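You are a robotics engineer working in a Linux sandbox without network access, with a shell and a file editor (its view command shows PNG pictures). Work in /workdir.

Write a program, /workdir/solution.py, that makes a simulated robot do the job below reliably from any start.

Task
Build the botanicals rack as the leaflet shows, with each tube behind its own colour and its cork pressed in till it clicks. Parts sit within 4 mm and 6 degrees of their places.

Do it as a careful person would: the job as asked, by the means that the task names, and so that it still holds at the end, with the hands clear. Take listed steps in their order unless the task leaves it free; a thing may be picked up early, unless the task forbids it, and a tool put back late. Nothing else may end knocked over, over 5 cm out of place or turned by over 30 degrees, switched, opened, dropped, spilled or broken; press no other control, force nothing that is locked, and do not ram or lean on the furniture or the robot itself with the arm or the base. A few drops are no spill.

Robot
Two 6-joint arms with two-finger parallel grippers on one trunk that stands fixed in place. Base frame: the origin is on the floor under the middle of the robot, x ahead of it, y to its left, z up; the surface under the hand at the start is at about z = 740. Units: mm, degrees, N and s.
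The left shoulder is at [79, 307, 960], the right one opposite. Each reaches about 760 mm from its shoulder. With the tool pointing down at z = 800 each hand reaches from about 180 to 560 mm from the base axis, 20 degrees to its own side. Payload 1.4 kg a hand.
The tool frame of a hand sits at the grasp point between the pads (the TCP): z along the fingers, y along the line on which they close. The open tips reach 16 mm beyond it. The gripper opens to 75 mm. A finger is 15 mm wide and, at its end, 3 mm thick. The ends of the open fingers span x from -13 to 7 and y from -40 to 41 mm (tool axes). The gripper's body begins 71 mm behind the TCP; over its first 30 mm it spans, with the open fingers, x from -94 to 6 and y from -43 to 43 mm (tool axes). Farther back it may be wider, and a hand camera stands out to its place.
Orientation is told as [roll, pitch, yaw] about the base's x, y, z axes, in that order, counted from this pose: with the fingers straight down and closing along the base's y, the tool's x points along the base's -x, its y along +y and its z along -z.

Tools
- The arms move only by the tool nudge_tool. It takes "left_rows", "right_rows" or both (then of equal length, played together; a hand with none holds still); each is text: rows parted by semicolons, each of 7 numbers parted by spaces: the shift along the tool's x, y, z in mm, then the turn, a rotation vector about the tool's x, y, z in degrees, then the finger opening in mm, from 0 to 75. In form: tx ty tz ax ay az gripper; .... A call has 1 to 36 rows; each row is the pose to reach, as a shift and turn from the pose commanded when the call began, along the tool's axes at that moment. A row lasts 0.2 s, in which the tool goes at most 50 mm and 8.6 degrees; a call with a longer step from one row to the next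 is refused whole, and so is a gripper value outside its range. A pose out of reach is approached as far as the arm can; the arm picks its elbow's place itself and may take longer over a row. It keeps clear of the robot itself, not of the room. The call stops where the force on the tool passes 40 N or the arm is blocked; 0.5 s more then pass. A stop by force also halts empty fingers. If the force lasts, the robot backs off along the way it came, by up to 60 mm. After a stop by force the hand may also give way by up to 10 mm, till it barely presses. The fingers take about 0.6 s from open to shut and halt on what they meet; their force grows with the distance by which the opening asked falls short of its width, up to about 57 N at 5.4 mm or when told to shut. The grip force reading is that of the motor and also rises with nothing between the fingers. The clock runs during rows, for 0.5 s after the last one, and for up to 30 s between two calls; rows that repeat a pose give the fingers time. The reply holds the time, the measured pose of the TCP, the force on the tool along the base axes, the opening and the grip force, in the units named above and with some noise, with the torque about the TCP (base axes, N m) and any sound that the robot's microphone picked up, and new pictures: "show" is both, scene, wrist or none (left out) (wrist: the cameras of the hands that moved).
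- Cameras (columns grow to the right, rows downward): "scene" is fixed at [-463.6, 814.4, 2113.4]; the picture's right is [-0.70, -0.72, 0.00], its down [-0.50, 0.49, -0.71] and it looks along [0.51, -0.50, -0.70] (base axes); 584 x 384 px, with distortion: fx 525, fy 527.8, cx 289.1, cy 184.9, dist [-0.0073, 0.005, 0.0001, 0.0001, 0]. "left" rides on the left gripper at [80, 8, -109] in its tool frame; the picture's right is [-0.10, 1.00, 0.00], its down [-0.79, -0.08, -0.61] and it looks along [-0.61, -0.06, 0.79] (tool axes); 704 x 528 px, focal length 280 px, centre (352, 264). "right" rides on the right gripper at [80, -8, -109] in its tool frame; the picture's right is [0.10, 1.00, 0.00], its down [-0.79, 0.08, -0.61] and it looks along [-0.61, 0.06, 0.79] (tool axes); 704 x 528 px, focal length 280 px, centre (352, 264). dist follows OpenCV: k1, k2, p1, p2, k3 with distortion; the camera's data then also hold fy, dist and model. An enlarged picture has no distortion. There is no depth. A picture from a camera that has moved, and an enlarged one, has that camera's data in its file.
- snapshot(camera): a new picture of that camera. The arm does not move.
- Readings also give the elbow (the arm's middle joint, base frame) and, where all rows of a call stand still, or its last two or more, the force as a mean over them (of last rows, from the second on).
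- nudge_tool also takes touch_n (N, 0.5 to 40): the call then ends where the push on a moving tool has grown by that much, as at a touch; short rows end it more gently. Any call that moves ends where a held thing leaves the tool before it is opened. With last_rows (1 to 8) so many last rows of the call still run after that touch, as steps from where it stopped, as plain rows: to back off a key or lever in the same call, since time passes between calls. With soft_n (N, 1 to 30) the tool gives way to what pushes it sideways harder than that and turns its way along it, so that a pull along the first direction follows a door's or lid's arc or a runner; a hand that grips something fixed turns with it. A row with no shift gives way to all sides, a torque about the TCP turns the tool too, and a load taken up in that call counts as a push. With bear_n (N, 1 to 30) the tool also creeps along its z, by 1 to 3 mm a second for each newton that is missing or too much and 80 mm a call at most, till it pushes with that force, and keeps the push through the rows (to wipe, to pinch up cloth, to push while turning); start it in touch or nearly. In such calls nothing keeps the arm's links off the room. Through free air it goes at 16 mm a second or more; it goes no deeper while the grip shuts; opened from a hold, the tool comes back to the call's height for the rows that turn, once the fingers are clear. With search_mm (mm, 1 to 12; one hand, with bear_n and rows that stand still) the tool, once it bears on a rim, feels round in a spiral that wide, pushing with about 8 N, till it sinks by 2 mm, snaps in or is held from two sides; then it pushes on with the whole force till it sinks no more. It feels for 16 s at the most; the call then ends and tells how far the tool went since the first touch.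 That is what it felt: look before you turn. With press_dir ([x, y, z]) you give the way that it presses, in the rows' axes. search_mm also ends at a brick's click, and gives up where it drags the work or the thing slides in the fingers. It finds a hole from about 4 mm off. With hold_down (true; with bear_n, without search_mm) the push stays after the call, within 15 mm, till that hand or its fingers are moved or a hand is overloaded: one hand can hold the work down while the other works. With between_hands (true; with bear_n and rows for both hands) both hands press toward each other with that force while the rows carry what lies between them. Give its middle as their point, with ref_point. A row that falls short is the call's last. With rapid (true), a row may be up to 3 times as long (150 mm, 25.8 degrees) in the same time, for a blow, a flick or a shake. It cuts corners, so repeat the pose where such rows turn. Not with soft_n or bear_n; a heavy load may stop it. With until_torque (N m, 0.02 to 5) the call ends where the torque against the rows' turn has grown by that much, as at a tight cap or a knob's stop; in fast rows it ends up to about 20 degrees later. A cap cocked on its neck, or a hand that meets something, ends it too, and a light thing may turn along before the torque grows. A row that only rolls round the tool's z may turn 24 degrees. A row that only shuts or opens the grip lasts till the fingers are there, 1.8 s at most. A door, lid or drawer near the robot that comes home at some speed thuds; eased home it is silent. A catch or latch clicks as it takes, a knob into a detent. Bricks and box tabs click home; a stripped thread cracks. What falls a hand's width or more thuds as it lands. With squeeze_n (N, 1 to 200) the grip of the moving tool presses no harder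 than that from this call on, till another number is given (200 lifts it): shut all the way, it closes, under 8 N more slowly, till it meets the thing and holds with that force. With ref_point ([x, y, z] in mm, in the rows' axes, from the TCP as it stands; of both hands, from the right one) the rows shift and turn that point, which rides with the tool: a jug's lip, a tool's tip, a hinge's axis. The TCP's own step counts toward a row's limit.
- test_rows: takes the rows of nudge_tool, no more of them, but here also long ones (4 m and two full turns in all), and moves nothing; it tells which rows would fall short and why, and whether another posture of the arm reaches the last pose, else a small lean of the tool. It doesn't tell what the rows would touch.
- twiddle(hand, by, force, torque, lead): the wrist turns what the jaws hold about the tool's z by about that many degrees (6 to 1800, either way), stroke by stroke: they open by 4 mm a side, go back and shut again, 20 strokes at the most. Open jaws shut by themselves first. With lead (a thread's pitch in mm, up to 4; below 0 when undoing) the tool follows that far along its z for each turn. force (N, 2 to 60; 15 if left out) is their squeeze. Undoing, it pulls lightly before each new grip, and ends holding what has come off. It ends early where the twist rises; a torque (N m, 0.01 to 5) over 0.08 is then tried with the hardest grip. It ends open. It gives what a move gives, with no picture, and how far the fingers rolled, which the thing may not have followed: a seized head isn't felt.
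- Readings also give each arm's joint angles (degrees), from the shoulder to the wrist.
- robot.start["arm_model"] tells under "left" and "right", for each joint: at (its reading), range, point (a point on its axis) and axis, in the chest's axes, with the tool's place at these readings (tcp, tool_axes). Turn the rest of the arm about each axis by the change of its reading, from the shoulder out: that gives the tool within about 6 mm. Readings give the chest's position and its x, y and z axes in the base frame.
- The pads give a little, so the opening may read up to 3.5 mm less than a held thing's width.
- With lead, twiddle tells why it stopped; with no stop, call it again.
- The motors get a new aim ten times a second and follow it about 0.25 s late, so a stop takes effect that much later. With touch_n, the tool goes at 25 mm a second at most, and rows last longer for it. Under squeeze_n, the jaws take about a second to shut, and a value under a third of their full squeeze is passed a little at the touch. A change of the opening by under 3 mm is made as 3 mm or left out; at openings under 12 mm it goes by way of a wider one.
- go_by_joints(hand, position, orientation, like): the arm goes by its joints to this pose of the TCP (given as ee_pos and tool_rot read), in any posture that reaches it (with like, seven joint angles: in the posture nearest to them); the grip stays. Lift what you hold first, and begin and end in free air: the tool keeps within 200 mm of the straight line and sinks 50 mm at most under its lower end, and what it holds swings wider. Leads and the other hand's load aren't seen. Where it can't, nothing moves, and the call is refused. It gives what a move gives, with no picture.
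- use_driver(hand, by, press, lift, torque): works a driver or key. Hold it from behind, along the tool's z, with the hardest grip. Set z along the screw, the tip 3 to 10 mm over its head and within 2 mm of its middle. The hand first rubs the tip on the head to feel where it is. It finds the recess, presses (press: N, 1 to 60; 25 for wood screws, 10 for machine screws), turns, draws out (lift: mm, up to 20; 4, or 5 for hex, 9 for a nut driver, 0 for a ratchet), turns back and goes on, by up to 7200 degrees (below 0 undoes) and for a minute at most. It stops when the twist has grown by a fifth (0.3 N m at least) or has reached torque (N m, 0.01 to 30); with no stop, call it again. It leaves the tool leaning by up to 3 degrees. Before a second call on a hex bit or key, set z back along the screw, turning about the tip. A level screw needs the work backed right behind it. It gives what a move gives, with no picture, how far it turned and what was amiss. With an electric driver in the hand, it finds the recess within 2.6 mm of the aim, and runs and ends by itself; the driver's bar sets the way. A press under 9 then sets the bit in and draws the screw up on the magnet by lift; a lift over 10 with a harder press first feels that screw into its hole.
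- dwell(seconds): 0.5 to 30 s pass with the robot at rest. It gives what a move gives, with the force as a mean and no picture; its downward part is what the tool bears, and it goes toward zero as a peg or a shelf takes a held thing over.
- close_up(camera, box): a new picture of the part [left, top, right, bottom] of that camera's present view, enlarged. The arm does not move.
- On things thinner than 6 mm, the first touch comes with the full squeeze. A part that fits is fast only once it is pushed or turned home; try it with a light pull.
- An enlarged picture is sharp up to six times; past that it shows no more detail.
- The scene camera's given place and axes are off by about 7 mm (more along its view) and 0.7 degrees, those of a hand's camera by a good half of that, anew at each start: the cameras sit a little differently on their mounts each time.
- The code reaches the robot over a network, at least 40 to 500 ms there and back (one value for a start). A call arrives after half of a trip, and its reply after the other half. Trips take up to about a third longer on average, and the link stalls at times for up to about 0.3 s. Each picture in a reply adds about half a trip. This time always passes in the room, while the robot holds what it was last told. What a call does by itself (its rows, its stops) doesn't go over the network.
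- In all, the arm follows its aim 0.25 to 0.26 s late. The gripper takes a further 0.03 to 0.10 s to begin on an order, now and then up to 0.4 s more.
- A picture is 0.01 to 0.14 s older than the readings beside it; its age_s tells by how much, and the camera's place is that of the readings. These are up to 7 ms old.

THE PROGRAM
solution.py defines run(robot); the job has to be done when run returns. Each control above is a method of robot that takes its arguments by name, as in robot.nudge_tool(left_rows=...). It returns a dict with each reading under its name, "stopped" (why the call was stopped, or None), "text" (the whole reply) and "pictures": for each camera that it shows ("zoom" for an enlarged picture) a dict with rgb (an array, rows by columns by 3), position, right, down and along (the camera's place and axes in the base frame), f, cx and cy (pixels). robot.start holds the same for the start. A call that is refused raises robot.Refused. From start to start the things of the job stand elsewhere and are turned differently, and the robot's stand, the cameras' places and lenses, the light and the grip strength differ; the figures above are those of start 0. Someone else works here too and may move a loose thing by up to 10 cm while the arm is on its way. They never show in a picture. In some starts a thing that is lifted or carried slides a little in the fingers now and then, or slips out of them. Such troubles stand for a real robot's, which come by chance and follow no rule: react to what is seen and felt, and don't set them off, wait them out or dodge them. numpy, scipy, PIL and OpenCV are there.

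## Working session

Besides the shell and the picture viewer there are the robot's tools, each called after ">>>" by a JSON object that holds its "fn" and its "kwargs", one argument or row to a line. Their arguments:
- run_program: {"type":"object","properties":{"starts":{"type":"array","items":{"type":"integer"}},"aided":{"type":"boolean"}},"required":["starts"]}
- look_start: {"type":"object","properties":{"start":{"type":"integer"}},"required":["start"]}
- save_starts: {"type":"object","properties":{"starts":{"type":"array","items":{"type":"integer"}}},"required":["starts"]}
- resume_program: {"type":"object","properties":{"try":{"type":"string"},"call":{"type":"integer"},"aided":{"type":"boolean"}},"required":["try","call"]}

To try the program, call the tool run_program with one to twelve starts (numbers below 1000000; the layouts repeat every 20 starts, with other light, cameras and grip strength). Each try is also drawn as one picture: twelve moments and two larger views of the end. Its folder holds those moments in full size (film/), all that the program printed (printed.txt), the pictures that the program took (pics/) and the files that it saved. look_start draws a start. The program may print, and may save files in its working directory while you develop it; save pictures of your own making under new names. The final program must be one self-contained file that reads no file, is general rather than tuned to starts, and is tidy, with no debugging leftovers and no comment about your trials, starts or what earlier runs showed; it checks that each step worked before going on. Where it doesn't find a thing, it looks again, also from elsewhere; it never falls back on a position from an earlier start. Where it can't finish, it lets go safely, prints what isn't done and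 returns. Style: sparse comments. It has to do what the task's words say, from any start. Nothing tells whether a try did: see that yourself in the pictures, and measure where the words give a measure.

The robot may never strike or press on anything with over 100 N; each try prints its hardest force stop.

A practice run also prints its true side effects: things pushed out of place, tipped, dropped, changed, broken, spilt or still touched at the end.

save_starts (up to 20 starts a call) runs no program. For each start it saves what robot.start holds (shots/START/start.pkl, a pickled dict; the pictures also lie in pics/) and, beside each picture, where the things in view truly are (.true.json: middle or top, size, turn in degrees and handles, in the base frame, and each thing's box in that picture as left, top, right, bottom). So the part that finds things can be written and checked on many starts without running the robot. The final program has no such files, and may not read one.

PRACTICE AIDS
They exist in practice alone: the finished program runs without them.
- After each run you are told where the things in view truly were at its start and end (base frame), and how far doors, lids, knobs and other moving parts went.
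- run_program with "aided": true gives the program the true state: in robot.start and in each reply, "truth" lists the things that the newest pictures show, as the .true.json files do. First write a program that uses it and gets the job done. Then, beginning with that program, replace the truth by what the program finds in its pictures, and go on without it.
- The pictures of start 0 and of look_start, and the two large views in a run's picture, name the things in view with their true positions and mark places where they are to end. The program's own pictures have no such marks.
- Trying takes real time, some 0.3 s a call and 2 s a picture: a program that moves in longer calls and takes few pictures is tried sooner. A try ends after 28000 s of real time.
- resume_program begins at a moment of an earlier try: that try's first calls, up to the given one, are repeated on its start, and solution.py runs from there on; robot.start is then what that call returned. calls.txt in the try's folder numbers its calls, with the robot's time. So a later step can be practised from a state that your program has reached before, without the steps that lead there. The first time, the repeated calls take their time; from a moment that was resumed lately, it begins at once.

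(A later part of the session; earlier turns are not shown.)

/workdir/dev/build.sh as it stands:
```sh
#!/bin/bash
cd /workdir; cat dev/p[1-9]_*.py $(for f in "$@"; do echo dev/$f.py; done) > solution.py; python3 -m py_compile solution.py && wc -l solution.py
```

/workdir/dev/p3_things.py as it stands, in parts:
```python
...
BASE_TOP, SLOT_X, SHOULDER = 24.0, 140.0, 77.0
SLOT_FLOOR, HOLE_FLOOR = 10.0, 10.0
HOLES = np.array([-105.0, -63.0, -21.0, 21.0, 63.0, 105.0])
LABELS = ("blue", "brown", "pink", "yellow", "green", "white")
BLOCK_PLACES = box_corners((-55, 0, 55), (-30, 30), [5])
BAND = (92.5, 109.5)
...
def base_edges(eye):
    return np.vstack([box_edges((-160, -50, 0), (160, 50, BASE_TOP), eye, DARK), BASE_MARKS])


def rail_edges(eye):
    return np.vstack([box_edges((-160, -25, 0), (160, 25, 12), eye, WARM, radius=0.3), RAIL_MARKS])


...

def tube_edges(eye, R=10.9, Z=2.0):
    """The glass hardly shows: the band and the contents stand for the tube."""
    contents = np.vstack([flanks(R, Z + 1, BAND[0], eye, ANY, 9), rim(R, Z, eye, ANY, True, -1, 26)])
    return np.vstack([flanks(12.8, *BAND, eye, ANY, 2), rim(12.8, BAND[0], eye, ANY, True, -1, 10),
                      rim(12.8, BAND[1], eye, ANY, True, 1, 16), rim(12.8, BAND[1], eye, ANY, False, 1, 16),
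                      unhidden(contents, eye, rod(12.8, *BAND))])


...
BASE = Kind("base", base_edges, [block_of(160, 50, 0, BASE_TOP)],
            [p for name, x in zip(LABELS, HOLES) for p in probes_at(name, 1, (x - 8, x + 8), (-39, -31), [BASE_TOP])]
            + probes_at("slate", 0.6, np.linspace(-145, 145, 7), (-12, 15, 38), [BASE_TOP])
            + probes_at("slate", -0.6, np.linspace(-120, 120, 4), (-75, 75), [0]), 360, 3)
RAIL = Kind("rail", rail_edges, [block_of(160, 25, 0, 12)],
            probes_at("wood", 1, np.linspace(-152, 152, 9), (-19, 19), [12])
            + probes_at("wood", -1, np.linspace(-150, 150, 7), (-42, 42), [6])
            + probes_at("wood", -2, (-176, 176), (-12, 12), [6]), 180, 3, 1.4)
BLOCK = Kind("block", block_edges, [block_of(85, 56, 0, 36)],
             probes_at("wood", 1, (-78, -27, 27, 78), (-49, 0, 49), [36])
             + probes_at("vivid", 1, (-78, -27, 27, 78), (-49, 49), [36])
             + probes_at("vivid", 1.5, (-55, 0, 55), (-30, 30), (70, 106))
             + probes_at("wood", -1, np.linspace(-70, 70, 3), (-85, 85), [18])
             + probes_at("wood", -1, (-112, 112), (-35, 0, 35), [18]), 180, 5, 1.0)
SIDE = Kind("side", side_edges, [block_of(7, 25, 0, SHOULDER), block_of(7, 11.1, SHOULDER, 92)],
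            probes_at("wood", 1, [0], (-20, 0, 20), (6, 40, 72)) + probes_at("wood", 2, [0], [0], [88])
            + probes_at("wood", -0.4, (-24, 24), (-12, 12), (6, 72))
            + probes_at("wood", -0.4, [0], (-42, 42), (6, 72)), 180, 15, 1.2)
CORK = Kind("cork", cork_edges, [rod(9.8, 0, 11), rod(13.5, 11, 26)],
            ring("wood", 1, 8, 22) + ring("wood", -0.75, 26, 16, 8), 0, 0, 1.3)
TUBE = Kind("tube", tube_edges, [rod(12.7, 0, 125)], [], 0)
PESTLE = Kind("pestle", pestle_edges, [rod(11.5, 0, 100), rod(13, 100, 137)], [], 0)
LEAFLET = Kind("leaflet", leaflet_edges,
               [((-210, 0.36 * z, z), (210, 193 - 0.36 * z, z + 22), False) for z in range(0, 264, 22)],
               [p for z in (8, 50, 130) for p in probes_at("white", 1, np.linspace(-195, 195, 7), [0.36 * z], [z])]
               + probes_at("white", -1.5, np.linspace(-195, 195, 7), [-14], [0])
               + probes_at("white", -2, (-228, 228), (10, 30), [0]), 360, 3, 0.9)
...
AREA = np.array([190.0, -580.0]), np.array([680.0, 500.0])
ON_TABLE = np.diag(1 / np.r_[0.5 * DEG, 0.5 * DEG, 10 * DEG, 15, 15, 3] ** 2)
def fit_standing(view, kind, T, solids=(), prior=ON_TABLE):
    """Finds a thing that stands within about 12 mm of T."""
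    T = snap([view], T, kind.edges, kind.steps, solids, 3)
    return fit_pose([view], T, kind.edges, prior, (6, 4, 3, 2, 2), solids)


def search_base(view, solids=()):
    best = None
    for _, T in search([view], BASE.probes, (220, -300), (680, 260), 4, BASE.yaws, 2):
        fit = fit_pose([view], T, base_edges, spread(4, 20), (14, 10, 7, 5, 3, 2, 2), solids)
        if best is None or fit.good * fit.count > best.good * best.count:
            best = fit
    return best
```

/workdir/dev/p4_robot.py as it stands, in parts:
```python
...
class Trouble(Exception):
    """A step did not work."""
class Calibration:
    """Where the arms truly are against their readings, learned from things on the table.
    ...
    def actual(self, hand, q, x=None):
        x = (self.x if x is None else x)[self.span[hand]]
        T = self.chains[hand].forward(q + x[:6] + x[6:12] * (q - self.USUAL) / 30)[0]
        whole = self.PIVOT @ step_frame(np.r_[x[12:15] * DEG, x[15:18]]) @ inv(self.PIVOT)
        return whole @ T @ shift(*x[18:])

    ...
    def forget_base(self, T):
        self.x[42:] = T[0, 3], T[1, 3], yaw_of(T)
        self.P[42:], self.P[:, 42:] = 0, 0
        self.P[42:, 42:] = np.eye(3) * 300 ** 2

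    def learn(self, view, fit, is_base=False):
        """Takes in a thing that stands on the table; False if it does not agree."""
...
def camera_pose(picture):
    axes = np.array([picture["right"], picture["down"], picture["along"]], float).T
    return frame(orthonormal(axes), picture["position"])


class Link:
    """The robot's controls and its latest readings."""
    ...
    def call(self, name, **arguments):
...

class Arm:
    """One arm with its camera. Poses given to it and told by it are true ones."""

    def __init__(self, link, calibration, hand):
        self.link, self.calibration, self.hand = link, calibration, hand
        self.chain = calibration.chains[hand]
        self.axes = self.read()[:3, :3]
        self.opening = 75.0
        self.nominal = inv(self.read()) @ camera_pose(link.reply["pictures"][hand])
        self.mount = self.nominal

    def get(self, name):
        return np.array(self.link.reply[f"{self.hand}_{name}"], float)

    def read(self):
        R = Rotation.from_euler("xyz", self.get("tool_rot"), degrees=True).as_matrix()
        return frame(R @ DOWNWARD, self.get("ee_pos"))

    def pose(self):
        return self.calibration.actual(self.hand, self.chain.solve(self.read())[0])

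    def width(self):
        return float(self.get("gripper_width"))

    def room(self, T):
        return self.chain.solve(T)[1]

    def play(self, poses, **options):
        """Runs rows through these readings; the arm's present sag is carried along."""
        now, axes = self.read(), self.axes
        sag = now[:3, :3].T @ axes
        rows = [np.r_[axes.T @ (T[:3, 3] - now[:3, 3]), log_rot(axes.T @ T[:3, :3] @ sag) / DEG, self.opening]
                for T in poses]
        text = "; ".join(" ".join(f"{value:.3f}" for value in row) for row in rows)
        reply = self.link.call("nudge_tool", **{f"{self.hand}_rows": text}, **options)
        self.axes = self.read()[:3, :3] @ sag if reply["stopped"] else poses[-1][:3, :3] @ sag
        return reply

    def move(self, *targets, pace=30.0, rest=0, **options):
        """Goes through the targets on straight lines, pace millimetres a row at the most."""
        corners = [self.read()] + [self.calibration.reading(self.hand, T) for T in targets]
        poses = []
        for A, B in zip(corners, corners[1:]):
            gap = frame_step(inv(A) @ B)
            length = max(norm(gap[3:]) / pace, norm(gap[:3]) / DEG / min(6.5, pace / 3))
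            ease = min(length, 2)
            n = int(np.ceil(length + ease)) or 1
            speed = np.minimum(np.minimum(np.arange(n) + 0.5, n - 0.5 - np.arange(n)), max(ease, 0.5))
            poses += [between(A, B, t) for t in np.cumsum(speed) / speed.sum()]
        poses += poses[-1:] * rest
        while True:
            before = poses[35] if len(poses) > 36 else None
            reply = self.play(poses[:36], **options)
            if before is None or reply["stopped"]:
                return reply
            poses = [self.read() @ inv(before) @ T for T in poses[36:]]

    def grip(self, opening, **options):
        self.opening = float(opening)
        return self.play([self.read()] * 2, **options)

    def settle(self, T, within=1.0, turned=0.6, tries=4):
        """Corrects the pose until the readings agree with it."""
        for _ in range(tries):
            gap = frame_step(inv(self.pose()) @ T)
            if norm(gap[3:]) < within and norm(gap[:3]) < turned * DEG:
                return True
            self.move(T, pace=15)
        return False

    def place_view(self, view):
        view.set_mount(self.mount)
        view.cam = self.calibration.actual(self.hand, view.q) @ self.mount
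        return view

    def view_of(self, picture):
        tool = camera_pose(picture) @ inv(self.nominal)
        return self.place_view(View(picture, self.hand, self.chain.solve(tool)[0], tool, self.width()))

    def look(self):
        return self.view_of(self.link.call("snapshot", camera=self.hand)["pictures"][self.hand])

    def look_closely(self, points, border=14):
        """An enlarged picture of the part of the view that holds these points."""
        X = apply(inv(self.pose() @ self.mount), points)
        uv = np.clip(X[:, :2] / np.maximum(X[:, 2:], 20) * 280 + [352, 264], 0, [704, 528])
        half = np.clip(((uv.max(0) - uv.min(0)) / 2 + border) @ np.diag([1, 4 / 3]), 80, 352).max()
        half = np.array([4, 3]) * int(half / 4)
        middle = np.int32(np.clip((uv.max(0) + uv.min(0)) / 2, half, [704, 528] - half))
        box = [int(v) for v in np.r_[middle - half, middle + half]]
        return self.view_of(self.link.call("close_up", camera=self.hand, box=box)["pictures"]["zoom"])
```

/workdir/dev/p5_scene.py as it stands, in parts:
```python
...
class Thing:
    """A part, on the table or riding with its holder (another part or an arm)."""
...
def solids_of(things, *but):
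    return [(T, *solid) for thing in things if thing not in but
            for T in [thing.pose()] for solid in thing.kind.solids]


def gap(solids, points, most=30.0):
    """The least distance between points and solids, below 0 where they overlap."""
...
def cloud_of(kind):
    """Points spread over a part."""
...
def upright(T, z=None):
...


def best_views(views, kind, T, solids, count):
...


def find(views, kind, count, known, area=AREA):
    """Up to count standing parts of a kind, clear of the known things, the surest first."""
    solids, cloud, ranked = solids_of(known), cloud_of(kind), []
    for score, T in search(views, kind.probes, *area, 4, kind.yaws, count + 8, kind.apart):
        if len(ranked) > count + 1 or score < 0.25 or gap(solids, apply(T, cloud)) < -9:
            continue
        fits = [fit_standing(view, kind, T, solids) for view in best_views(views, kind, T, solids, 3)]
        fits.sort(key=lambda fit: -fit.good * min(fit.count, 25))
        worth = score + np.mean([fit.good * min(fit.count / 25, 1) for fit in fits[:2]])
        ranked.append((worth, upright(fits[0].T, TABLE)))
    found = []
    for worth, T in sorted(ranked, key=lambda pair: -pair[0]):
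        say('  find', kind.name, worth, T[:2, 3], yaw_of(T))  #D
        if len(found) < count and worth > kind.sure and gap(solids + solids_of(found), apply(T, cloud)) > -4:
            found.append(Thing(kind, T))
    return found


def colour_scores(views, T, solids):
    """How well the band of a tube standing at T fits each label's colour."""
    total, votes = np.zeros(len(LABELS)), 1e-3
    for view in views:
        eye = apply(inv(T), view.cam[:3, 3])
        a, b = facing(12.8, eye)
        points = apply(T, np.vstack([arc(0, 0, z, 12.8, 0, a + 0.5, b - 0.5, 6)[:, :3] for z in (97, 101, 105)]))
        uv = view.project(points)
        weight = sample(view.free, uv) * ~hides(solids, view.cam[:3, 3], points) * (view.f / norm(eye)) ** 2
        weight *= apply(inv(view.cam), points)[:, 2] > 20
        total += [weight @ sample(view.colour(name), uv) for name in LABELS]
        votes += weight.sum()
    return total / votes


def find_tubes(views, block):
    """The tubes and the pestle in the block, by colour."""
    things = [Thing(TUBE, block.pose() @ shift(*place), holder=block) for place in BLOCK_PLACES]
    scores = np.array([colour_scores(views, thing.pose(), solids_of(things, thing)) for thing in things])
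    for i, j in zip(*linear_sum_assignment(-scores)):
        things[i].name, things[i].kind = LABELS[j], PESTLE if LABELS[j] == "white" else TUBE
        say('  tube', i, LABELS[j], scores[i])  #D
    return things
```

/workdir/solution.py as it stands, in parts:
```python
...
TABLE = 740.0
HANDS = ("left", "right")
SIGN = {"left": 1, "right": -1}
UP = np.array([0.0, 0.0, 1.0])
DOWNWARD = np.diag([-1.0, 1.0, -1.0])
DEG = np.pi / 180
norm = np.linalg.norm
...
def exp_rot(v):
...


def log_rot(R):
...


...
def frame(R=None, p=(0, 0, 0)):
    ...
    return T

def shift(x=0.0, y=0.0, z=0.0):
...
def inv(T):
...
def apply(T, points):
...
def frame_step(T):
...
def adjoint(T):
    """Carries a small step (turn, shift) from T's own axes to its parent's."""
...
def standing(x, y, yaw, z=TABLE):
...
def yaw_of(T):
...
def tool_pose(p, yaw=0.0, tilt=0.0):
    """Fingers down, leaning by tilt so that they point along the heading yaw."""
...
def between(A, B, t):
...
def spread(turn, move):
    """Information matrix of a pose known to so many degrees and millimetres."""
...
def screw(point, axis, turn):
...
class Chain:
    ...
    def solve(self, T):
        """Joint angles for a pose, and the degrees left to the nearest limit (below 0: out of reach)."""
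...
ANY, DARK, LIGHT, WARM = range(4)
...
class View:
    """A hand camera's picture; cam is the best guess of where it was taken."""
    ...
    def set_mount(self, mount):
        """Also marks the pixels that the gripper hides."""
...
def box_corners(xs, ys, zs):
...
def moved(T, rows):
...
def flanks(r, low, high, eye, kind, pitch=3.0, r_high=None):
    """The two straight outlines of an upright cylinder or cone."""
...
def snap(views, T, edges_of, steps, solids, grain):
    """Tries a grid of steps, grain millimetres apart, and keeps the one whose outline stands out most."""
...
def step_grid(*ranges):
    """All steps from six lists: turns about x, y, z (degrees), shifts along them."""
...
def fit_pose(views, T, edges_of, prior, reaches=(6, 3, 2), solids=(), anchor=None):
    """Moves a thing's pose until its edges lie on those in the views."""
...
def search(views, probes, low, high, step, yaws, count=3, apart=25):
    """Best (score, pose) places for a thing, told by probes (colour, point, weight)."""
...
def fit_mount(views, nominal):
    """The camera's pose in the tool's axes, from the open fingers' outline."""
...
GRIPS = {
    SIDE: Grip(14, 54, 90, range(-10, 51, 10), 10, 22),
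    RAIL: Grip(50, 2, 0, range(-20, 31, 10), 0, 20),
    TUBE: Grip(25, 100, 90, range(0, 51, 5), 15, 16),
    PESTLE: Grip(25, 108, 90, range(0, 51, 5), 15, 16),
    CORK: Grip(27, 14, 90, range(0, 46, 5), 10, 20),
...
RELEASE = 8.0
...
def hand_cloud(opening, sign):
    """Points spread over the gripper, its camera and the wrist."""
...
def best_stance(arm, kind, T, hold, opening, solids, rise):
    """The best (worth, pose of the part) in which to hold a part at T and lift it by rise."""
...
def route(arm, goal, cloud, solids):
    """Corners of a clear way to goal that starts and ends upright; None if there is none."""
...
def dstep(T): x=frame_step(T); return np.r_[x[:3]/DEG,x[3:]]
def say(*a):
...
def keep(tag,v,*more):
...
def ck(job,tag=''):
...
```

```bash
cd /workdir/dev; cp p7_job.py old_p7.py; python3 - <<'E'
s=open('p4_robot.py').read()
a=s.index('class Arm:')
new='''class Arm:
    """One arm with its camera. Poses given to it and told by it are true ones."""
    PLAY = 0.11

    def __init__(self, link, calibration, hand):
        self.link, self.calibration, self.hand = link, calibration, hand
        self.chain = calibration.chains[hand]
        self.reading = self.told()
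        self.q = self.chain.solve(self.reading)[0]
        self.axes = self.reading[:3, :3]
        self.opening, self.slack, self.hold = 75.0, 0.0, None
        self.mount = self.nominal = inv(self.reading) @ camera_pose(link.reply["pictures"][hand])

    def get(self, name):
        return np.array(self.link.reply[f"{self.hand}_{name}"], float)

    def told(self):
        R = Rotation.from_euler("xyz", self.get("tool_rot"), degrees=True).as_matrix()
        return frame(R @ DOWNWARD, self.get("ee_pos"))

    def note(self, reading):
        """Takes in a reading. The arm follows its first motor only beyond that joint's play."""
        q = self.chain.solve(reading)[0]
        self.slack = np.clip(self.q[0] - q[0], -self.PLAY, self.PLAY)
        q[0] += self.slack
        self.reading, self.q = reading, q

    def pose(self):
        return self.calibration.actual(self.hand, self.q)

    def width(self):
        return float(self.get("gripper_width"))

    def room(self, T):
        return self.chain.solve(T)[1]

    def aim(self, T):
        """The reading at which the tool arrives at T from where it is."""
        reading = self.calibration.reading(self.hand, T)
        swing = self.chain.solve(reading)[0][0] - self.q[0]
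        slack = self.slack if abs(swing) < 0.05 else -np.sign(swing) * self.PLAY
        return screw(self.chain.points[0], self.chain.axes[0], -slack * DEG) @ reading

    def play(self, poses, **options):
        """Runs rows through these readings; the arm's present sag is carried along."""
        now, axes = self.reading, self.axes
        sag = now[:3, :3].T @ axes
        rows = [np.r_[axes.T @ (T[:3, 3] - now[:3, 3]), log_rot(axes.T @ T[:3, :3] @ sag) / DEG, self.opening]
                for T in poses]
        text = "; ".join(" ".join(f"{value:.3f}" for value in row) for row in rows)
        reply = self.link.call("nudge_tool", **{f"{self.hand}_rows": text}, **options)
        self.note(self.told())
        self.axes = (self.reading if reply["stopped"] else poses[-1])[:3, :3] @ sag
        return reply

    def move(self, T, pace=30.0, rest=0, **options):
        """Goes to T on a straight line, pace millimetres a row at the most."""
        A, B = self.reading, self.aim(T)
        step = frame_step(inv(A) @ B)
        length = max(norm(step[3:]) / pace, norm(step[:3]) / DEG / min(6.5, pace / 3))
        ease = min(length, 2)
        n = int(np.ceil(length + ease)) or 1
        speed = np.minimum(np.minimum(np.arange(n) + 0.5, n - 0.5 - np.arange(n)), max(ease, 0.5))
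        poses = [between(A, B, t) for t in np.cumsum(speed) / speed.sum()] + [B] * rest
        reply = self.play(poses[:36], **options)
        return self.move(T, pace, rest, **options) if len(poses) > 36 and not reply["stopped"] else reply

    def nudge(self, way, pace=10.0):
        return self.move(shift(*way) @ self.pose(), pace)

    def grip(self, opening):
        self.opening = float(opening)
        return self.play([self.reading] * 2)

    def settle(self, T, within=1.0, turned=0.6, tries=4):
        """Corrects the pose until the readings agree with it."""
        for attempt in range(tries + 1):
            step = frame_step(inv(self.pose()) @ T)
            square = norm(step[:3]) < turned * DEG
            if square and norm(step[3:]) < within:
                return True
            if attempt < tries:
                self.move(frame(self.pose()[:3, :3], T[:3, 3]) if square else T, pace=15)
        return False

    def place_view(self, view):
        view.set_mount(self.mount)
        view.cam = self.calibration.actual(self.hand, view.q) @ self.mount
        return view

    def view_of(self, picture):
        self.note(camera_pose(picture) @ inv(self.nominal))
        return self.place_view(View(picture, self.hand, self.q, self.reading, self.width()))

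'''
b=s.index('    def look(self):')
open('p4_robot.py','w').write(s[:a]+new+s[b:])
s=open('p3_things.py').read()
s=s.replace('def tube_edges(eye, R=10.9, Z=2.0):','def tube_edges(eye):').replace('flanks(R, Z + 1, BAND[0], eye, ANY, 9), rim(R, Z, eye, ANY, True, -1, 26)','flanks(10.9, 3, BAND[0], eye, ANY, 9), rim(10.9, 2, eye, ANY, True, -1, 26)')
open('p3_things.py','w').write(s)
E
cat > p7_job.py <<'E'


# ------------------------------------------------------------- the job

SURVEY = ((270, 330, 1010, 0, 0), (410, 330, 1000, 5, 8), (420, 170, 985, -25, 12),
          (400, -10, 960, -15, 25), (350, 60, 975, -55, 5), (270, 90, 990, 0, 3))
STOCK = ((LEAFLET, 1), (RAIL, 1), (BLOCK, 1), (SIDE, 2), (CORK, 5))
IN_HAND = spread([0.6, 5, 0.6], [5, 0.7, 5])
ON_SIDES = spread([0.3, 0.3, 0.3], [0.8, 0.8, 0.5])
IN_HOLE = spread([1, 1, 1], [1, 1, 0.7])


@functools.cache
def slides(kind):
    """Ways in which a part may have slid between the pads, and fine swings about the fingertips."""
    step = 2.5 / max(kind.height, kind.corners[:, 0].max()) / DEG
    coarse = step_grid([0], step * np.arange(-int(14 / step), int(14 / step) + 1), [0],
                       np.arange(-8, 9, 2), [0], np.arange(-6, 15, 2))
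    fine = step_grid(np.arange(-1.4, 1.5, 0.2), np.arange(-3, 3.1, 0.2), [0], [0], [0], [0])
    return [shift(z=16) @ steps @ shift(z=-16) for steps in (coarse, fine)]


def fit_held(views, kind, T, hold):
    """A held part's pose in the tool's axes."""
    views = [copy.copy(view) for view in views]
    for view in views:
        view.cam = view.mount
    carry = adjoint(inv(hold))
    prior, (coarse, fine) = carry.T @ IN_HAND @ carry, slides(kind)
    T = snap(views, T, kind.edges, inv(T) @ coarse @ T, (), 2.5)
    fit = fit_pose(views, T, kind.edges, prior, (4, 3, 2, 2), (), inv(hold))
    if kind.height > 100:
        T = snap(views, fit.T, kind.edges, inv(fit.T) @ fine @ fit.T, (), 0.7)
        fit = fit_pose(views, T, kind.edges, prior, (2, 2), (), inv(hold))
    return fit


class Job:
    def __init__(self, robot):
        self.link = Link(robot)
        self.calibration = Calibration(robot.start)
        self.arms = [Arm(self.link, self.calibration, hand) for hand in HANDS]
        self.things, self.base = [], None

    def all(self, kind):
        return [thing for thing in self.things if thing.kind is kind]

    def held(self, arm):
        return next((thing for thing in self.things if thing.holder is arm), None)

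    # ---- getting about

    def travel(self, arm, goal):
        held = self.held(arm)
        cloud = hand_cloud(round(max(arm.width(), arm.opening)), SIGN[arm.hand])
        if held:
            cloud = np.vstack([cloud, apply(held.local, cloud_of(held.kind))])
        way = route(arm, goal, cloud, solids_of(self.things, held))
        if way is None:
            raise Trouble("no clear way for the hand")
        say('travel', arm.hand, *[T[:3, 3].round() for T in way])  #D
        for corner in way:
            reply = arm.move(corner, pace=35)
            if reply["stopped"]:
                raise Trouble(f"the {arm.hand} arm was stopped on its way: {reply['stopped']}")
            arm.settle(corner, 6, 3, 2)

    def park(self, arm):
        T = tool_pose((230, SIGN[arm.hand] * 400, 1000), SIGN[arm.hand] * 20)
        if norm(arm.pose()[:3, 3] - T[:3, 3]) > 40:
            self.travel(arm, T)

    def use(self, arm):
        for other in self.arms:
            if other is not arm:
                self.park(other)

    # ---- looking

    def sweep(self, arm):
        self.use(arm)
        self.park(arm)
        sign, views = SIGN[arm.hand], []
        arm.opening = 75.0
        for x, y, z, yaw, tilt in SURVEY:
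            arm.move(tool_pose((x, sign * y, z), sign * yaw, tilt), pace=45, rest=1)
            views.append(arm.look())
        return views

    def calibrate(self):
        views = []
        for arm in self.arms:
            taken = self.sweep(arm)
            arm.mount = fit_mount(taken, arm.nominal)
            for view in taken[::-1]:
                fit = search_base(arm.place_view(view))
                if fit.good > 0.6 and fit.count > 100:
                    if self.base is None:
                        self.calibration.forget_base(fit.T)
                        self.base = Thing(BASE, fit.T)
                    ok = self.calibration.learn(view, fit, True)
                    say('  learn', arm.hand, ok, fit.good, fit.count)  #D
            views += [(arm, view) for view in taken]
        self.base.put(standing(*self.calibration.x[42:]))
        self.things = [self.base]
        return [arm.place_view(view) for arm, view in views]

    def locate(self, views):
        """Checks the loose parts against the views and searches for those that are missing."""
        for kind, count in STOCK:
            for thing in self.all(kind):
                if thing.seat is None:
                    fit, worth = rate(views, kind, thing.pose(), solids_of(self.things, thing))
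                    say('  check', thing.name, worth, dstep(inv(thing.pose()) @ fit.T))  #D
                    if worth > 0.6 or kind is LEAFLET:
                        thing.put(upright(fit.T, TABLE))
                    else:
                        self.things = [other for other in self.things if thing not in (other, other.holder)]
        for kind, count in STOCK:
            if len(self.all(kind)) < count:
                found = find(views, kind, count - len(self.all(kind)), self.things)
                if kind is BLOCK and found:
                    found += find_tubes(views, found[0], [thing.name for thing in self.things])
                self.things += found

    def see_rack(self, views):
        """Fits the base, with the rail once that is on it."""
        rails = [rail for rail in self.all(RAIL) if rail.seat is not None]

        def edges_of(eye):
            return np.vstack([base_edges(eye)] + [moved(rail.local, rail_edges(apply(inv(rail.local), eye)))
                                                  for rail in rails])

        solids = solids_of(self.things, self.base)
        fit = fit_pose(views, self.base.pose(), edges_of, spread(0.7, 5), (8, 5, 3, 2, 2), solids)
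        say('  rack', fit.good, fit.count, dstep(inv(self.base.pose()) @ fit.T))  #D
        if fit.good < 0.5:
            keep('rack', views[0], 'base', fit.T)  #D
            raise Trouble("the rack is not where it was")
        self.base.put(fit.T)

    def see_mounted(self, views, thing, prior):
        """Fits a part that is in the rack; tells how far it is from its seat."""
        seat = thing.holder.pose() @ thing.seat
        fit = fit_pose(views, thing.pose(), thing.kind.edges, prior, (6, 4, 3, 2, 2),
                       solids_of(self.things, thing), seat)
        say('  mounted', thing.name, fit.good, fit.count, dstep(inv(seat) @ fit.T))  #D
        keep('mounted', views[-1], thing.kind.name, fit.T, self.base.pose())  #D
        thing.put(fit.T, thing.holder)
        return fit

    def see_standing(self, arm, thing, near=False):
        solids = solids_of(self.things, thing)
        views = [arm.look()]
        fit = fit_standing(views[0], thing.kind, thing.pose(), solids)
        keep('stand', views[0], thing.kind.name, fit.T)  #D
        say('  stand', thing.name, fit.good, fit.count, dstep(inv(thing.pose()) @ fit.T))  #D
        if near:
            views.append(arm.look_closely(apply(fit.T, thing.kind.corners)))
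            fit = fit_pose(views, fit.T, thing.kind.edges, ON_TABLE, (3, 2, 2), solids, upright(fit.T))
            keep('standz', views[1], thing.kind.name, fit.T)  #D
            say('  standz', thing.name, fit.good, fit.count, dstep(inv(thing.pose()) @ fit.T))  #D
        if fit.good < 0.45:
            raise Trouble(f"the {thing.name} is not where it was")
        thing.put(fit.T, thing.holder)

    def see_held(self, arm, thing, views):
        fit = fit_held(views, thing.kind, thing.local, arm.hold)
        say('  held', fit.good, fit.count, dstep(inv(thing.local) @ fit.T), dstep(fit.T @ arm.hold))  #D
        keep('held', views[-1], thing.kind.name, arm.pose() @ fit.T, self.base.pose(), arm.hold)  #D
        thing.local = fit.T
        return fit

    # ---- handling

    def plan(self, things, goal, rise):
        """The best (part, arm, tilt) for bringing one of the things to goal, or None."""
        best, choice = -np.inf, None
        for thing, arm in itertools.product(things, self.arms):
            grip, solids = GRIPS[thing.kind], solids_of(self.things, thing)
            for tilt in grip.tilts:
                hold = grip.hold(tilt)
                take = best_stance(arm, thing.kind, thing.pose(), hold, grip.width + grip.slack, solids, 60)[0]
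                if take > -np.inf:
                    put = best_stance(arm, thing.kind, goal, hold, grip.width + RELEASE, solids, rise)[0]
                    worth = min(take, put) + 0.2 * (take + put) - abs(tilt - grip.best) / 8
                    if worth > best:
                        best, choice = worth, (thing, arm, tilt)
        return choice

    def pick(self, arm, thing, tilt):
        grip, kind = GRIPS[thing.kind], thing.kind
        arm.hold = grip.hold(tilt)
        opening = grip.width + grip.slack
        stance = best_stance(arm, kind, thing.pose(), arm.hold, opening, solids_of(self.things, thing), 60)[1]
        thing.put(stance, thing.holder)

        def grasp(lift=0.0):
            T = thing.pose()
            return standing(T[0, 3], T[1, 3], yaw_of(T if kind.period else stance), T[2, 3] + lift) @ arm.hold

        self.use(arm)
        arm.opening = opening
        self.travel(arm, grasp(kind.height - grip.tip + 30))
        self.see_standing(arm, thing)
        arm.settle(grasp(kind.height - grip.tip + 12), 2.5, 1, 3)
        arm.move(grasp(6), pace=15, touch_n=20)
        self.see_standing(arm, thing, True)
        arm.settle(grasp(), 1.2, 0.7)
        say('grasp miss', dstep(inv(grasp()) @ arm.pose()))  #D
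        arm.grip(0)
        if not grip.width - 5 < arm.width() < grip.width + 2:
            raise Trouble(f"the fingers missed the {thing.name}")
        thing.put(arm.pose() @ inv(arm.hold), arm)
        arm.nudge(40 * UP)

    def line_up(self, arm, thing, holder, seat, depth):
        """Brings a held part to just over its opening; gives the pose that it is to reach."""
        rails = [rail for rail in self.all(RAIL) if rail.seat is not None and holder is self.base]

        def goal():
            T = holder.pose() @ seat
            for rail in rails:
                x, y, z = apply(inv(T) @ rail.pose(), [seat[0, 3], 0, 12])
                T = T @ frame(exp_rot([-y / z, x / z, 0]))
            return T

        def over(height):
            return goal() @ shift(z=depth + height) @ inv(thing.local)

        self.travel(arm, over(36))
        close = []
        for height, then in ((36, 20), (20, 9), (9, None)):
            views = [arm.look()]
            self.see_rack(views)
            if thing.kind is not RAIL:
                mouth = apply(goal(), box_corners((-20, 20), (-25, 25), [depth]))
                views.append(arm.look_closely(np.vstack([mouth, apply(thing.pose(), thing.kind.corners)])))
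                self.see_rack(views)
            for rail in rails:
                self.see_mounted(views, rail, ON_SIDES)
            if holder is not self.base:
                self.see_mounted(views, holder, IN_HOLE)
            say('  at', height, frame_step(inv(goal()) @ thing.pose()) / [DEG, DEG, DEG, 1, 1, 1])  #D
            if then:
                close.append(views[-1])
                self.see_held(arm, thing, close)
                arm.move(over(then), pace=8)
                arm.settle(over(then), 3, 0.6, 2)
            else: keep('low', views[-1], thing.kind.name, thing.pose(), self.base.pose(), arm.hold)  #D
        return goal()

    def lower(self, arm, thing, goal, entries):
        """Lets a held part down till it bears in its seat. On a rim it feels round in a spiral."""
        def miss():
            return apply(inv(goal), thing.pose()[:3, 3])

        pressed, felt, aim, trim = 0.0, 0, np.zeros(2), np.zeros(2)
        for _ in range(150):
            before = miss()
            if pressed > 6.5 and before[2] < 3.5:
                return np.r_[trim, -pressed]
            if pressed > 6.5 or (felt and before[2] > rim - 2.5):
                if not felt: keep('blocked', arm.look_closely(apply(thing.pose(), thing.kind.corners)), thing.kind.name, thing.pose(), self.base.pose(), arm.hold)  #D
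                if not felt:
                    rim, middle = before[2], aim
                felt += 1
                if felt > 40:
                    arm.nudge(goal[:3, :3] @ np.r_[-trim, pressed + depth_left(entries, before[2])])
                    raise Trouble(f"the {thing.name} does not go in")
                turn = 3.9 * np.sqrt(felt)
                aim = middle + 0.28 * turn * np.array([np.cos(turn), np.sin(turn)])
                stride, fix = np.clip(7.5 - pressed, 0, 2.5), np.clip(aim - before[:2], -3, 3)
            else:
                if felt:
                    say('CAUGHT', thing.name, felt, rim, before)  #D
                    felt, aim, trim = 0, before[:2], np.zeros(2)
                stride = 2.5 if any(-7 < before[2] - level < 10 for level in entries + [0]) else 7.0
                fix = aim - before[:2]
                if before[2] < entries[0] - 2:
                    fix = np.clip(trim + fix / 2, -2.5, 2.5) - trim
                    trim = trim + fix
            reply = arm.nudge(goal[:3, :3] @ np.r_[fix, -stride])
            pressed = max(0.0, pressed + stride - before[2] + miss()[2])
            say('   creep', miss(), pressed, felt or '')  #D
            if reply["stopped"]:
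                break
        raise Trouble(f"the {thing.name} could not be let down")

    def press(self, arm, thing, goal):
        """Pushes a cork straight down, harder and harder, till it clicks."""
        start, pushed = arm.pose(), 0.0
        for _ in range(25):
            before = arm.pose()
            reply = arm.move(frame(start[:3, :3], np.r_[start[:2, 3], before[2, 3] - 3]), pace=8)
            pushed += 3 - before[2, 3] + arm.pose()[2, 3]
            say('   press', frame_step(inv(goal) @ thing.pose()) / [DEG, DEG, DEG, 1, 1, 1], pushed)  #D
            if "click" in reply["text"] or reply["stopped"] or arm.get("contact_force")[2] > 34:
                break
        arm.nudge(pushed * UP)
        return "click" in reply["text"]

    def insert(self, arm, thing, holder, seat, entries):
        grip, kind = GRIPS[thing.kind], thing.kind
        stance = best_stance(arm, kind, holder.pose() @ seat, arm.hold, grip.width + RELEASE,
                             solids_of(self.things, thing), entries[0] + 25)[1]
        seat = inv(holder.pose()) @ stance
        goal = self.line_up(arm, thing, holder, seat, entries[0])
        if kind is CORK:
            strain = self.lower(arm, thing, goal @ shift(z=4), [entries[0] - 4])
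            ok = self.press(arm, thing, goal)
            say('CLICK', ok)  #D
        else:
            strain = self.lower(arm, thing, goal, entries)
        arm.nudge(goal[:3, :3] @ -(strain + 2 * UP))
        arm.grip(grip.width + RELEASE)
        say('OPEN', thing.name, frame_step(inv(goal) @ thing.pose()) / [DEG, DEG, DEG, 1, 1, 1])  #D
        thing.put(holder.pose() @ seat, holder)
        thing.seat = seat
        arm.nudge((kind.height - grip.tip + 35) * UP, 12)
        views = [arm.look()]
        self.see_rack(views)
        self.see_mounted(views, thing, spread(2, 3))

    def fit_in(self, things, holder, seat, entries):
        choice = self.plan([thing for thing in things if thing.seat is None], holder.pose() @ seat, entries[0] + 40)
        if choice is None:
            raise Trouble("out of reach")
        thing, arm, tilt = choice
        say('PLAN', thing.name, arm.hand, tilt)  #D
        self.pick(arm, thing, tilt)
        self.insert(arm, thing, holder, seat, entries)


def depth_left(entries, height):
    return entries[0] - height + 15
E
python3 - <<'E'
s=open('/workdir/dev/p5_scene.py').read()
a=s.index('def find(views'); b=s.index('def colour_scores')
s=s[:a]+'''def rate(views, kind, T, solids):
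    """The best fit of a part that stands near T, and how well the views bear it out."""
    fits = [fit_standing(view, kind, T, solids) for view in best_views(views, kind, T, solids, 3)]
    worths = [fit.good * min(fit.count / 25, 1) for fit in fits]
    return fits[np.argmax(worths)], np.mean(sorted(worths)[-2:])


def find(views, kind, count, known, area=AREA):
    """Up to count standing parts of a kind, clear of the known things, the surest first."""
    solids, cloud, ranked = solids_of(known), cloud_of(kind), []
    for score, T in search(views, kind.probes, *area, 4, kind.yaws, count + 8 + len(known) // 2, kind.apart):
        if len(ranked) > count + 1 or score < 0.25 or gap(solids, apply(T, cloud)) < -9:
            continue
        fit, worth = rate(views, kind, T, solids)
        ranked.append((score + worth, upright(fit.T, TABLE)))
    found = []
    for worth, T in sorted(ranked, key=lambda pair: -pair[0]):
        say('  find', kind.name, worth, T[:2, 3], yaw_of(T))  #D
        if len(found) < count and worth > kind.sure and gap(solids + solids_of(found), apply(T, cloud)) > -4:
            found.append(Thing(kind, T))
    return found


'''+s[b:]
a=s.index('def find_tubes')
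s=s[:a]+'''def find_tubes(views, block, known):
    """The tubes and the pestle in the block, by colour, but for those known to be elsewhere."""
    things = [Thing(TUBE, block.pose() @ shift(*place), holder=block) for place in BLOCK_PLACES]
    scores = np.array([colour_scores(views, thing.pose(), solids_of(things, thing)) for thing in things])
    wanted = [j for j, name in enumerate(LABELS) if name not in known]
    found = []
    for i, j in zip(*linear_sum_assignment(-scores[:, wanted])):
        name = LABELS[wanted[j]]
        found.append(Thing(PESTLE if name == "white" else TUBE, things[i].pose(), name, block))
        say('  tube', i, name, scores[i])  #D
    return found
'''
open('/workdir/dev/p5_scene.py','w').write(s)
E
cat > x9.py <<'E'
def run(robot):
    job=Job(robot); job.locate(job.calibrate()); B=job.base
    def step(get,holder,seat,entries):
        for k in range(2):
            try:
                ck(job); return job.fit_in(get(),holder(),seat,entries)
            except Trouble as e:
                say('TROUBLE',e); print(e)
                if any(job.held(a) for a in job.arms) or 'reach' in str(e): raise
                job.locate([v for a in job.arms for v in job.sweep(a)])
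        raise Trouble('twice')
    named=lambda n:[t for t in job.things if t.name==n]
    try:
        for x in sorted((-140,140),key=lambda x:(B.pose()@shift(x))[1,3]):
            step(lambda:job.all(SIDE),lambda:B,shift(x,0,SLOT_FLOOR),[BASE_TOP-SLOT_FLOOR])
        step(lambda:job.all(RAIL),lambda:B,shift(0,0,87),[15])
        for n in LABELS[:5]:
            step(lambda:named(n),lambda:B,shift(HOLES[LABELS.index(n)],0,HOLE_FLOOR),[99-HOLE_FLOOR,24-HOLE_FLOOR])
        for n in LABELS[:5]:
            step(lambda:job.all(CORK),lambda:named(n)[0],shift(z=114),[11])
        step(lambda:named('white'),lambda:B,shift(105,0,HOLE_FLOOR),[99-HOLE_FLOOR,24-HOLE_FLOOR])
        for a in job.arms: job.park(a)
    except Exception:
        import traceback; say(traceback.format_exc()); print('fail')
E
cd ..; dev/build.sh dbg x9; python3 -m pyflakes solution.py 2>/dev/null | head
```

```text
1532 solution.py
```

>>> {"fn": "run_program", "kwargs": {
  "starts": [1,3]
}}

```text
start 1: the program ran to its end; ended at 187 s after 145 calls; force stops 0; side effects: spice tube0 is still touched; picture: runs/013_start1/film.png
truly, at the start (base frame, mm): slate rack base middle [406.0, -49.0, 752.0], turned -96.0 degrees; rack side middle [323.0, 171.0, 786.0], turned -79.0 degrees; rack side middle [325.0, 299.0, 786.0], turned -63.0 degrees; holed rail middle [278.0, -20.0, 746.0], turned -92.0 degrees; juniper tube middle [459.0, -361.0, 807.0], turned -102.0 degrees; coriander tube middle [412.0, -295.0, 807.0], turned -102.0 degrees; pink pepper tube middle [448.0, -415.0, 807.0], turned -102.0 degrees; lemon peel tube middle [389.0, -402.0, 807.0], turned -102.0 degrees; cardamom tube middle [401.0, -348.0, 807.0], turned -102.0 degrees; pestle middle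 [471.0, -307.0, 813.0], turned -102.0 degrees; cork middle [421.0, 175.0, 753.0], turned -99.0 degrees; cork middle [344.0, 225.0, 753.0], turned -81.0 degrees; cork middle [487.0, 331.0, 753.0], turned 104.0 degrees; cork middle [470.0, 166.0, 753.0], turned -98.0 degrees; cork middle [559.0, 265.0, 753.0], turned -75.0 degrees; leaflet middle [633.0, 15.0, 873.0], turned -94.0 degrees
truly, at the end (base frame, mm): slate rack base middle [406.0, -49.0, 752.0], turned -96.0 degrees; rack side middle [391.0, -188.0, 796.0], turned -96.0 degrees; rack side middle [420.0, 90.0, 796.0], turned -96.0 degrees; holed rail middle [405.0, -50.0, 832.0], turned -96.0 degrees; juniper tube middle [457.0, -361.0, 838.0], turned -102.0 degrees; coriander tube middle [412.0, -295.0, 807.0], turned -102.0 degrees; pink pepper tube middle [448.0, -415.0, 807.0], turned -102.0 degrees; lemon peel tube middle [389.0, -402.0, 807.0], turned -102.0 degrees; cardamom tube middle [401.0, -348.0, 807.0], turned -102.0 degrees; pestle middle [471.0, -307.0, 813.0], turned -102.0 degrees; cork middle [421.0, 175.0, 753.0], turned -99.0 degrees; cork middle [344.0, 225.0, 753.0], turned -81.0 degrees; cork middle [487.0, 331.0, 753.0], turned 104.0 degrees; cork middle [470.0, 166.0, 753.0], turned -98.0 degrees; cork middle [559.0, 265.0, 753.0], turned -75.0 degrees; filling block middle [430.0, -355.0, 758.0], turned -102.0 degrees
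no clear way for the hand
fail

start 3: the program ran to its end; ended at 314 s after 264 calls; force stops 0; side effects: spice tube1 is still touched; picture: runs/013_start3/film.png
truly, at the start (base frame, mm): slate rack base middle [424.0, -121.0, 752.0], turned 89.0 degrees; rack side middle [235.0, 138.0, 786.0], turned -94.0 degrees; rack side middle [248.0, 189.0, 786.0], turned -95.0 degrees; holed rail middle [273.0, -135.0, 746.0], turned 71.0 degrees; juniper tube middle [479.0, -459.0, 807.0], turned -84.0 degrees; coriander tube middle [414.0, -410.0, 807.0], turned -84.0 degrees; pink pepper tube middle [484.0, -514.0, 807.0], turned -84.0 degrees; lemon peel tube middle [424.0, -520.0, 807.0], turned -84.0 degrees; cardamom tube middle [419.0, -465.0, 807.0], turned -84.0 degrees; pestle middle [473.0, -404.0, 813.0], turned -84.0 degrees; cork middle [301.0, 73.0, 753.0], turned -150.0 degrees; cork middle [358.0, 105.0, 753.0], turned -114.0 degrees; cork middle [322.0, 236.0, 753.0], turned -92.0 degrees; cork middle [531.0, 114.0, 753.0], turned -105.0 degrees; cork middle [425.0, 181.0, 753.0], turned -89.0 degrees; filling block middle [449.0, -462.0, 758.0], turned -84.0 degrees
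truly, at the end (base frame, mm): slate rack base middle [424.0, -121.0, 752.0], turned 89.0 degrees; rack side middle [421.0, -261.0, 796.0], turned -91.0 degrees; rack side middle [428.0, 19.0, 796.0], turned -92.0 degrees; holed rail middle [424.0, -120.0, 832.0], turned 89.0 degrees; juniper tube middle [422.0, -225.0, 812.0], turned -32.0 degrees; coriander tube middle [402.0, -186.0, 917.0], turned -83.0 degrees; pink pepper tube middle [484.0, -514.0, 807.0], turned -84.0 degrees; lemon peel tube middle [424.0, -520.0, 807.0], turned -84.0 degrees; cardamom tube middle [419.0, -465.0, 807.0], turned -84.0 degrees; pestle middle [473.0, -404.0, 813.0], turned -84.0 degrees; cork middle [301.0, 73.0, 753.0], turned -150.0 degrees; cork middle [358.0, 105.0, 753.0], turned -114.0 degrees; cork middle [322.0, 236.0, 753.0], turned -92.0 degrees; cork middle [531.0, 114.0, 753.0], turned -105.0 degrees; cork middle [425.0, 181.0, 753.0], turned -89.0 degrees; leaflet middle [622.0, -136.0, 873.0], turned -92.0 degrees
the brown does not go in
fail
```

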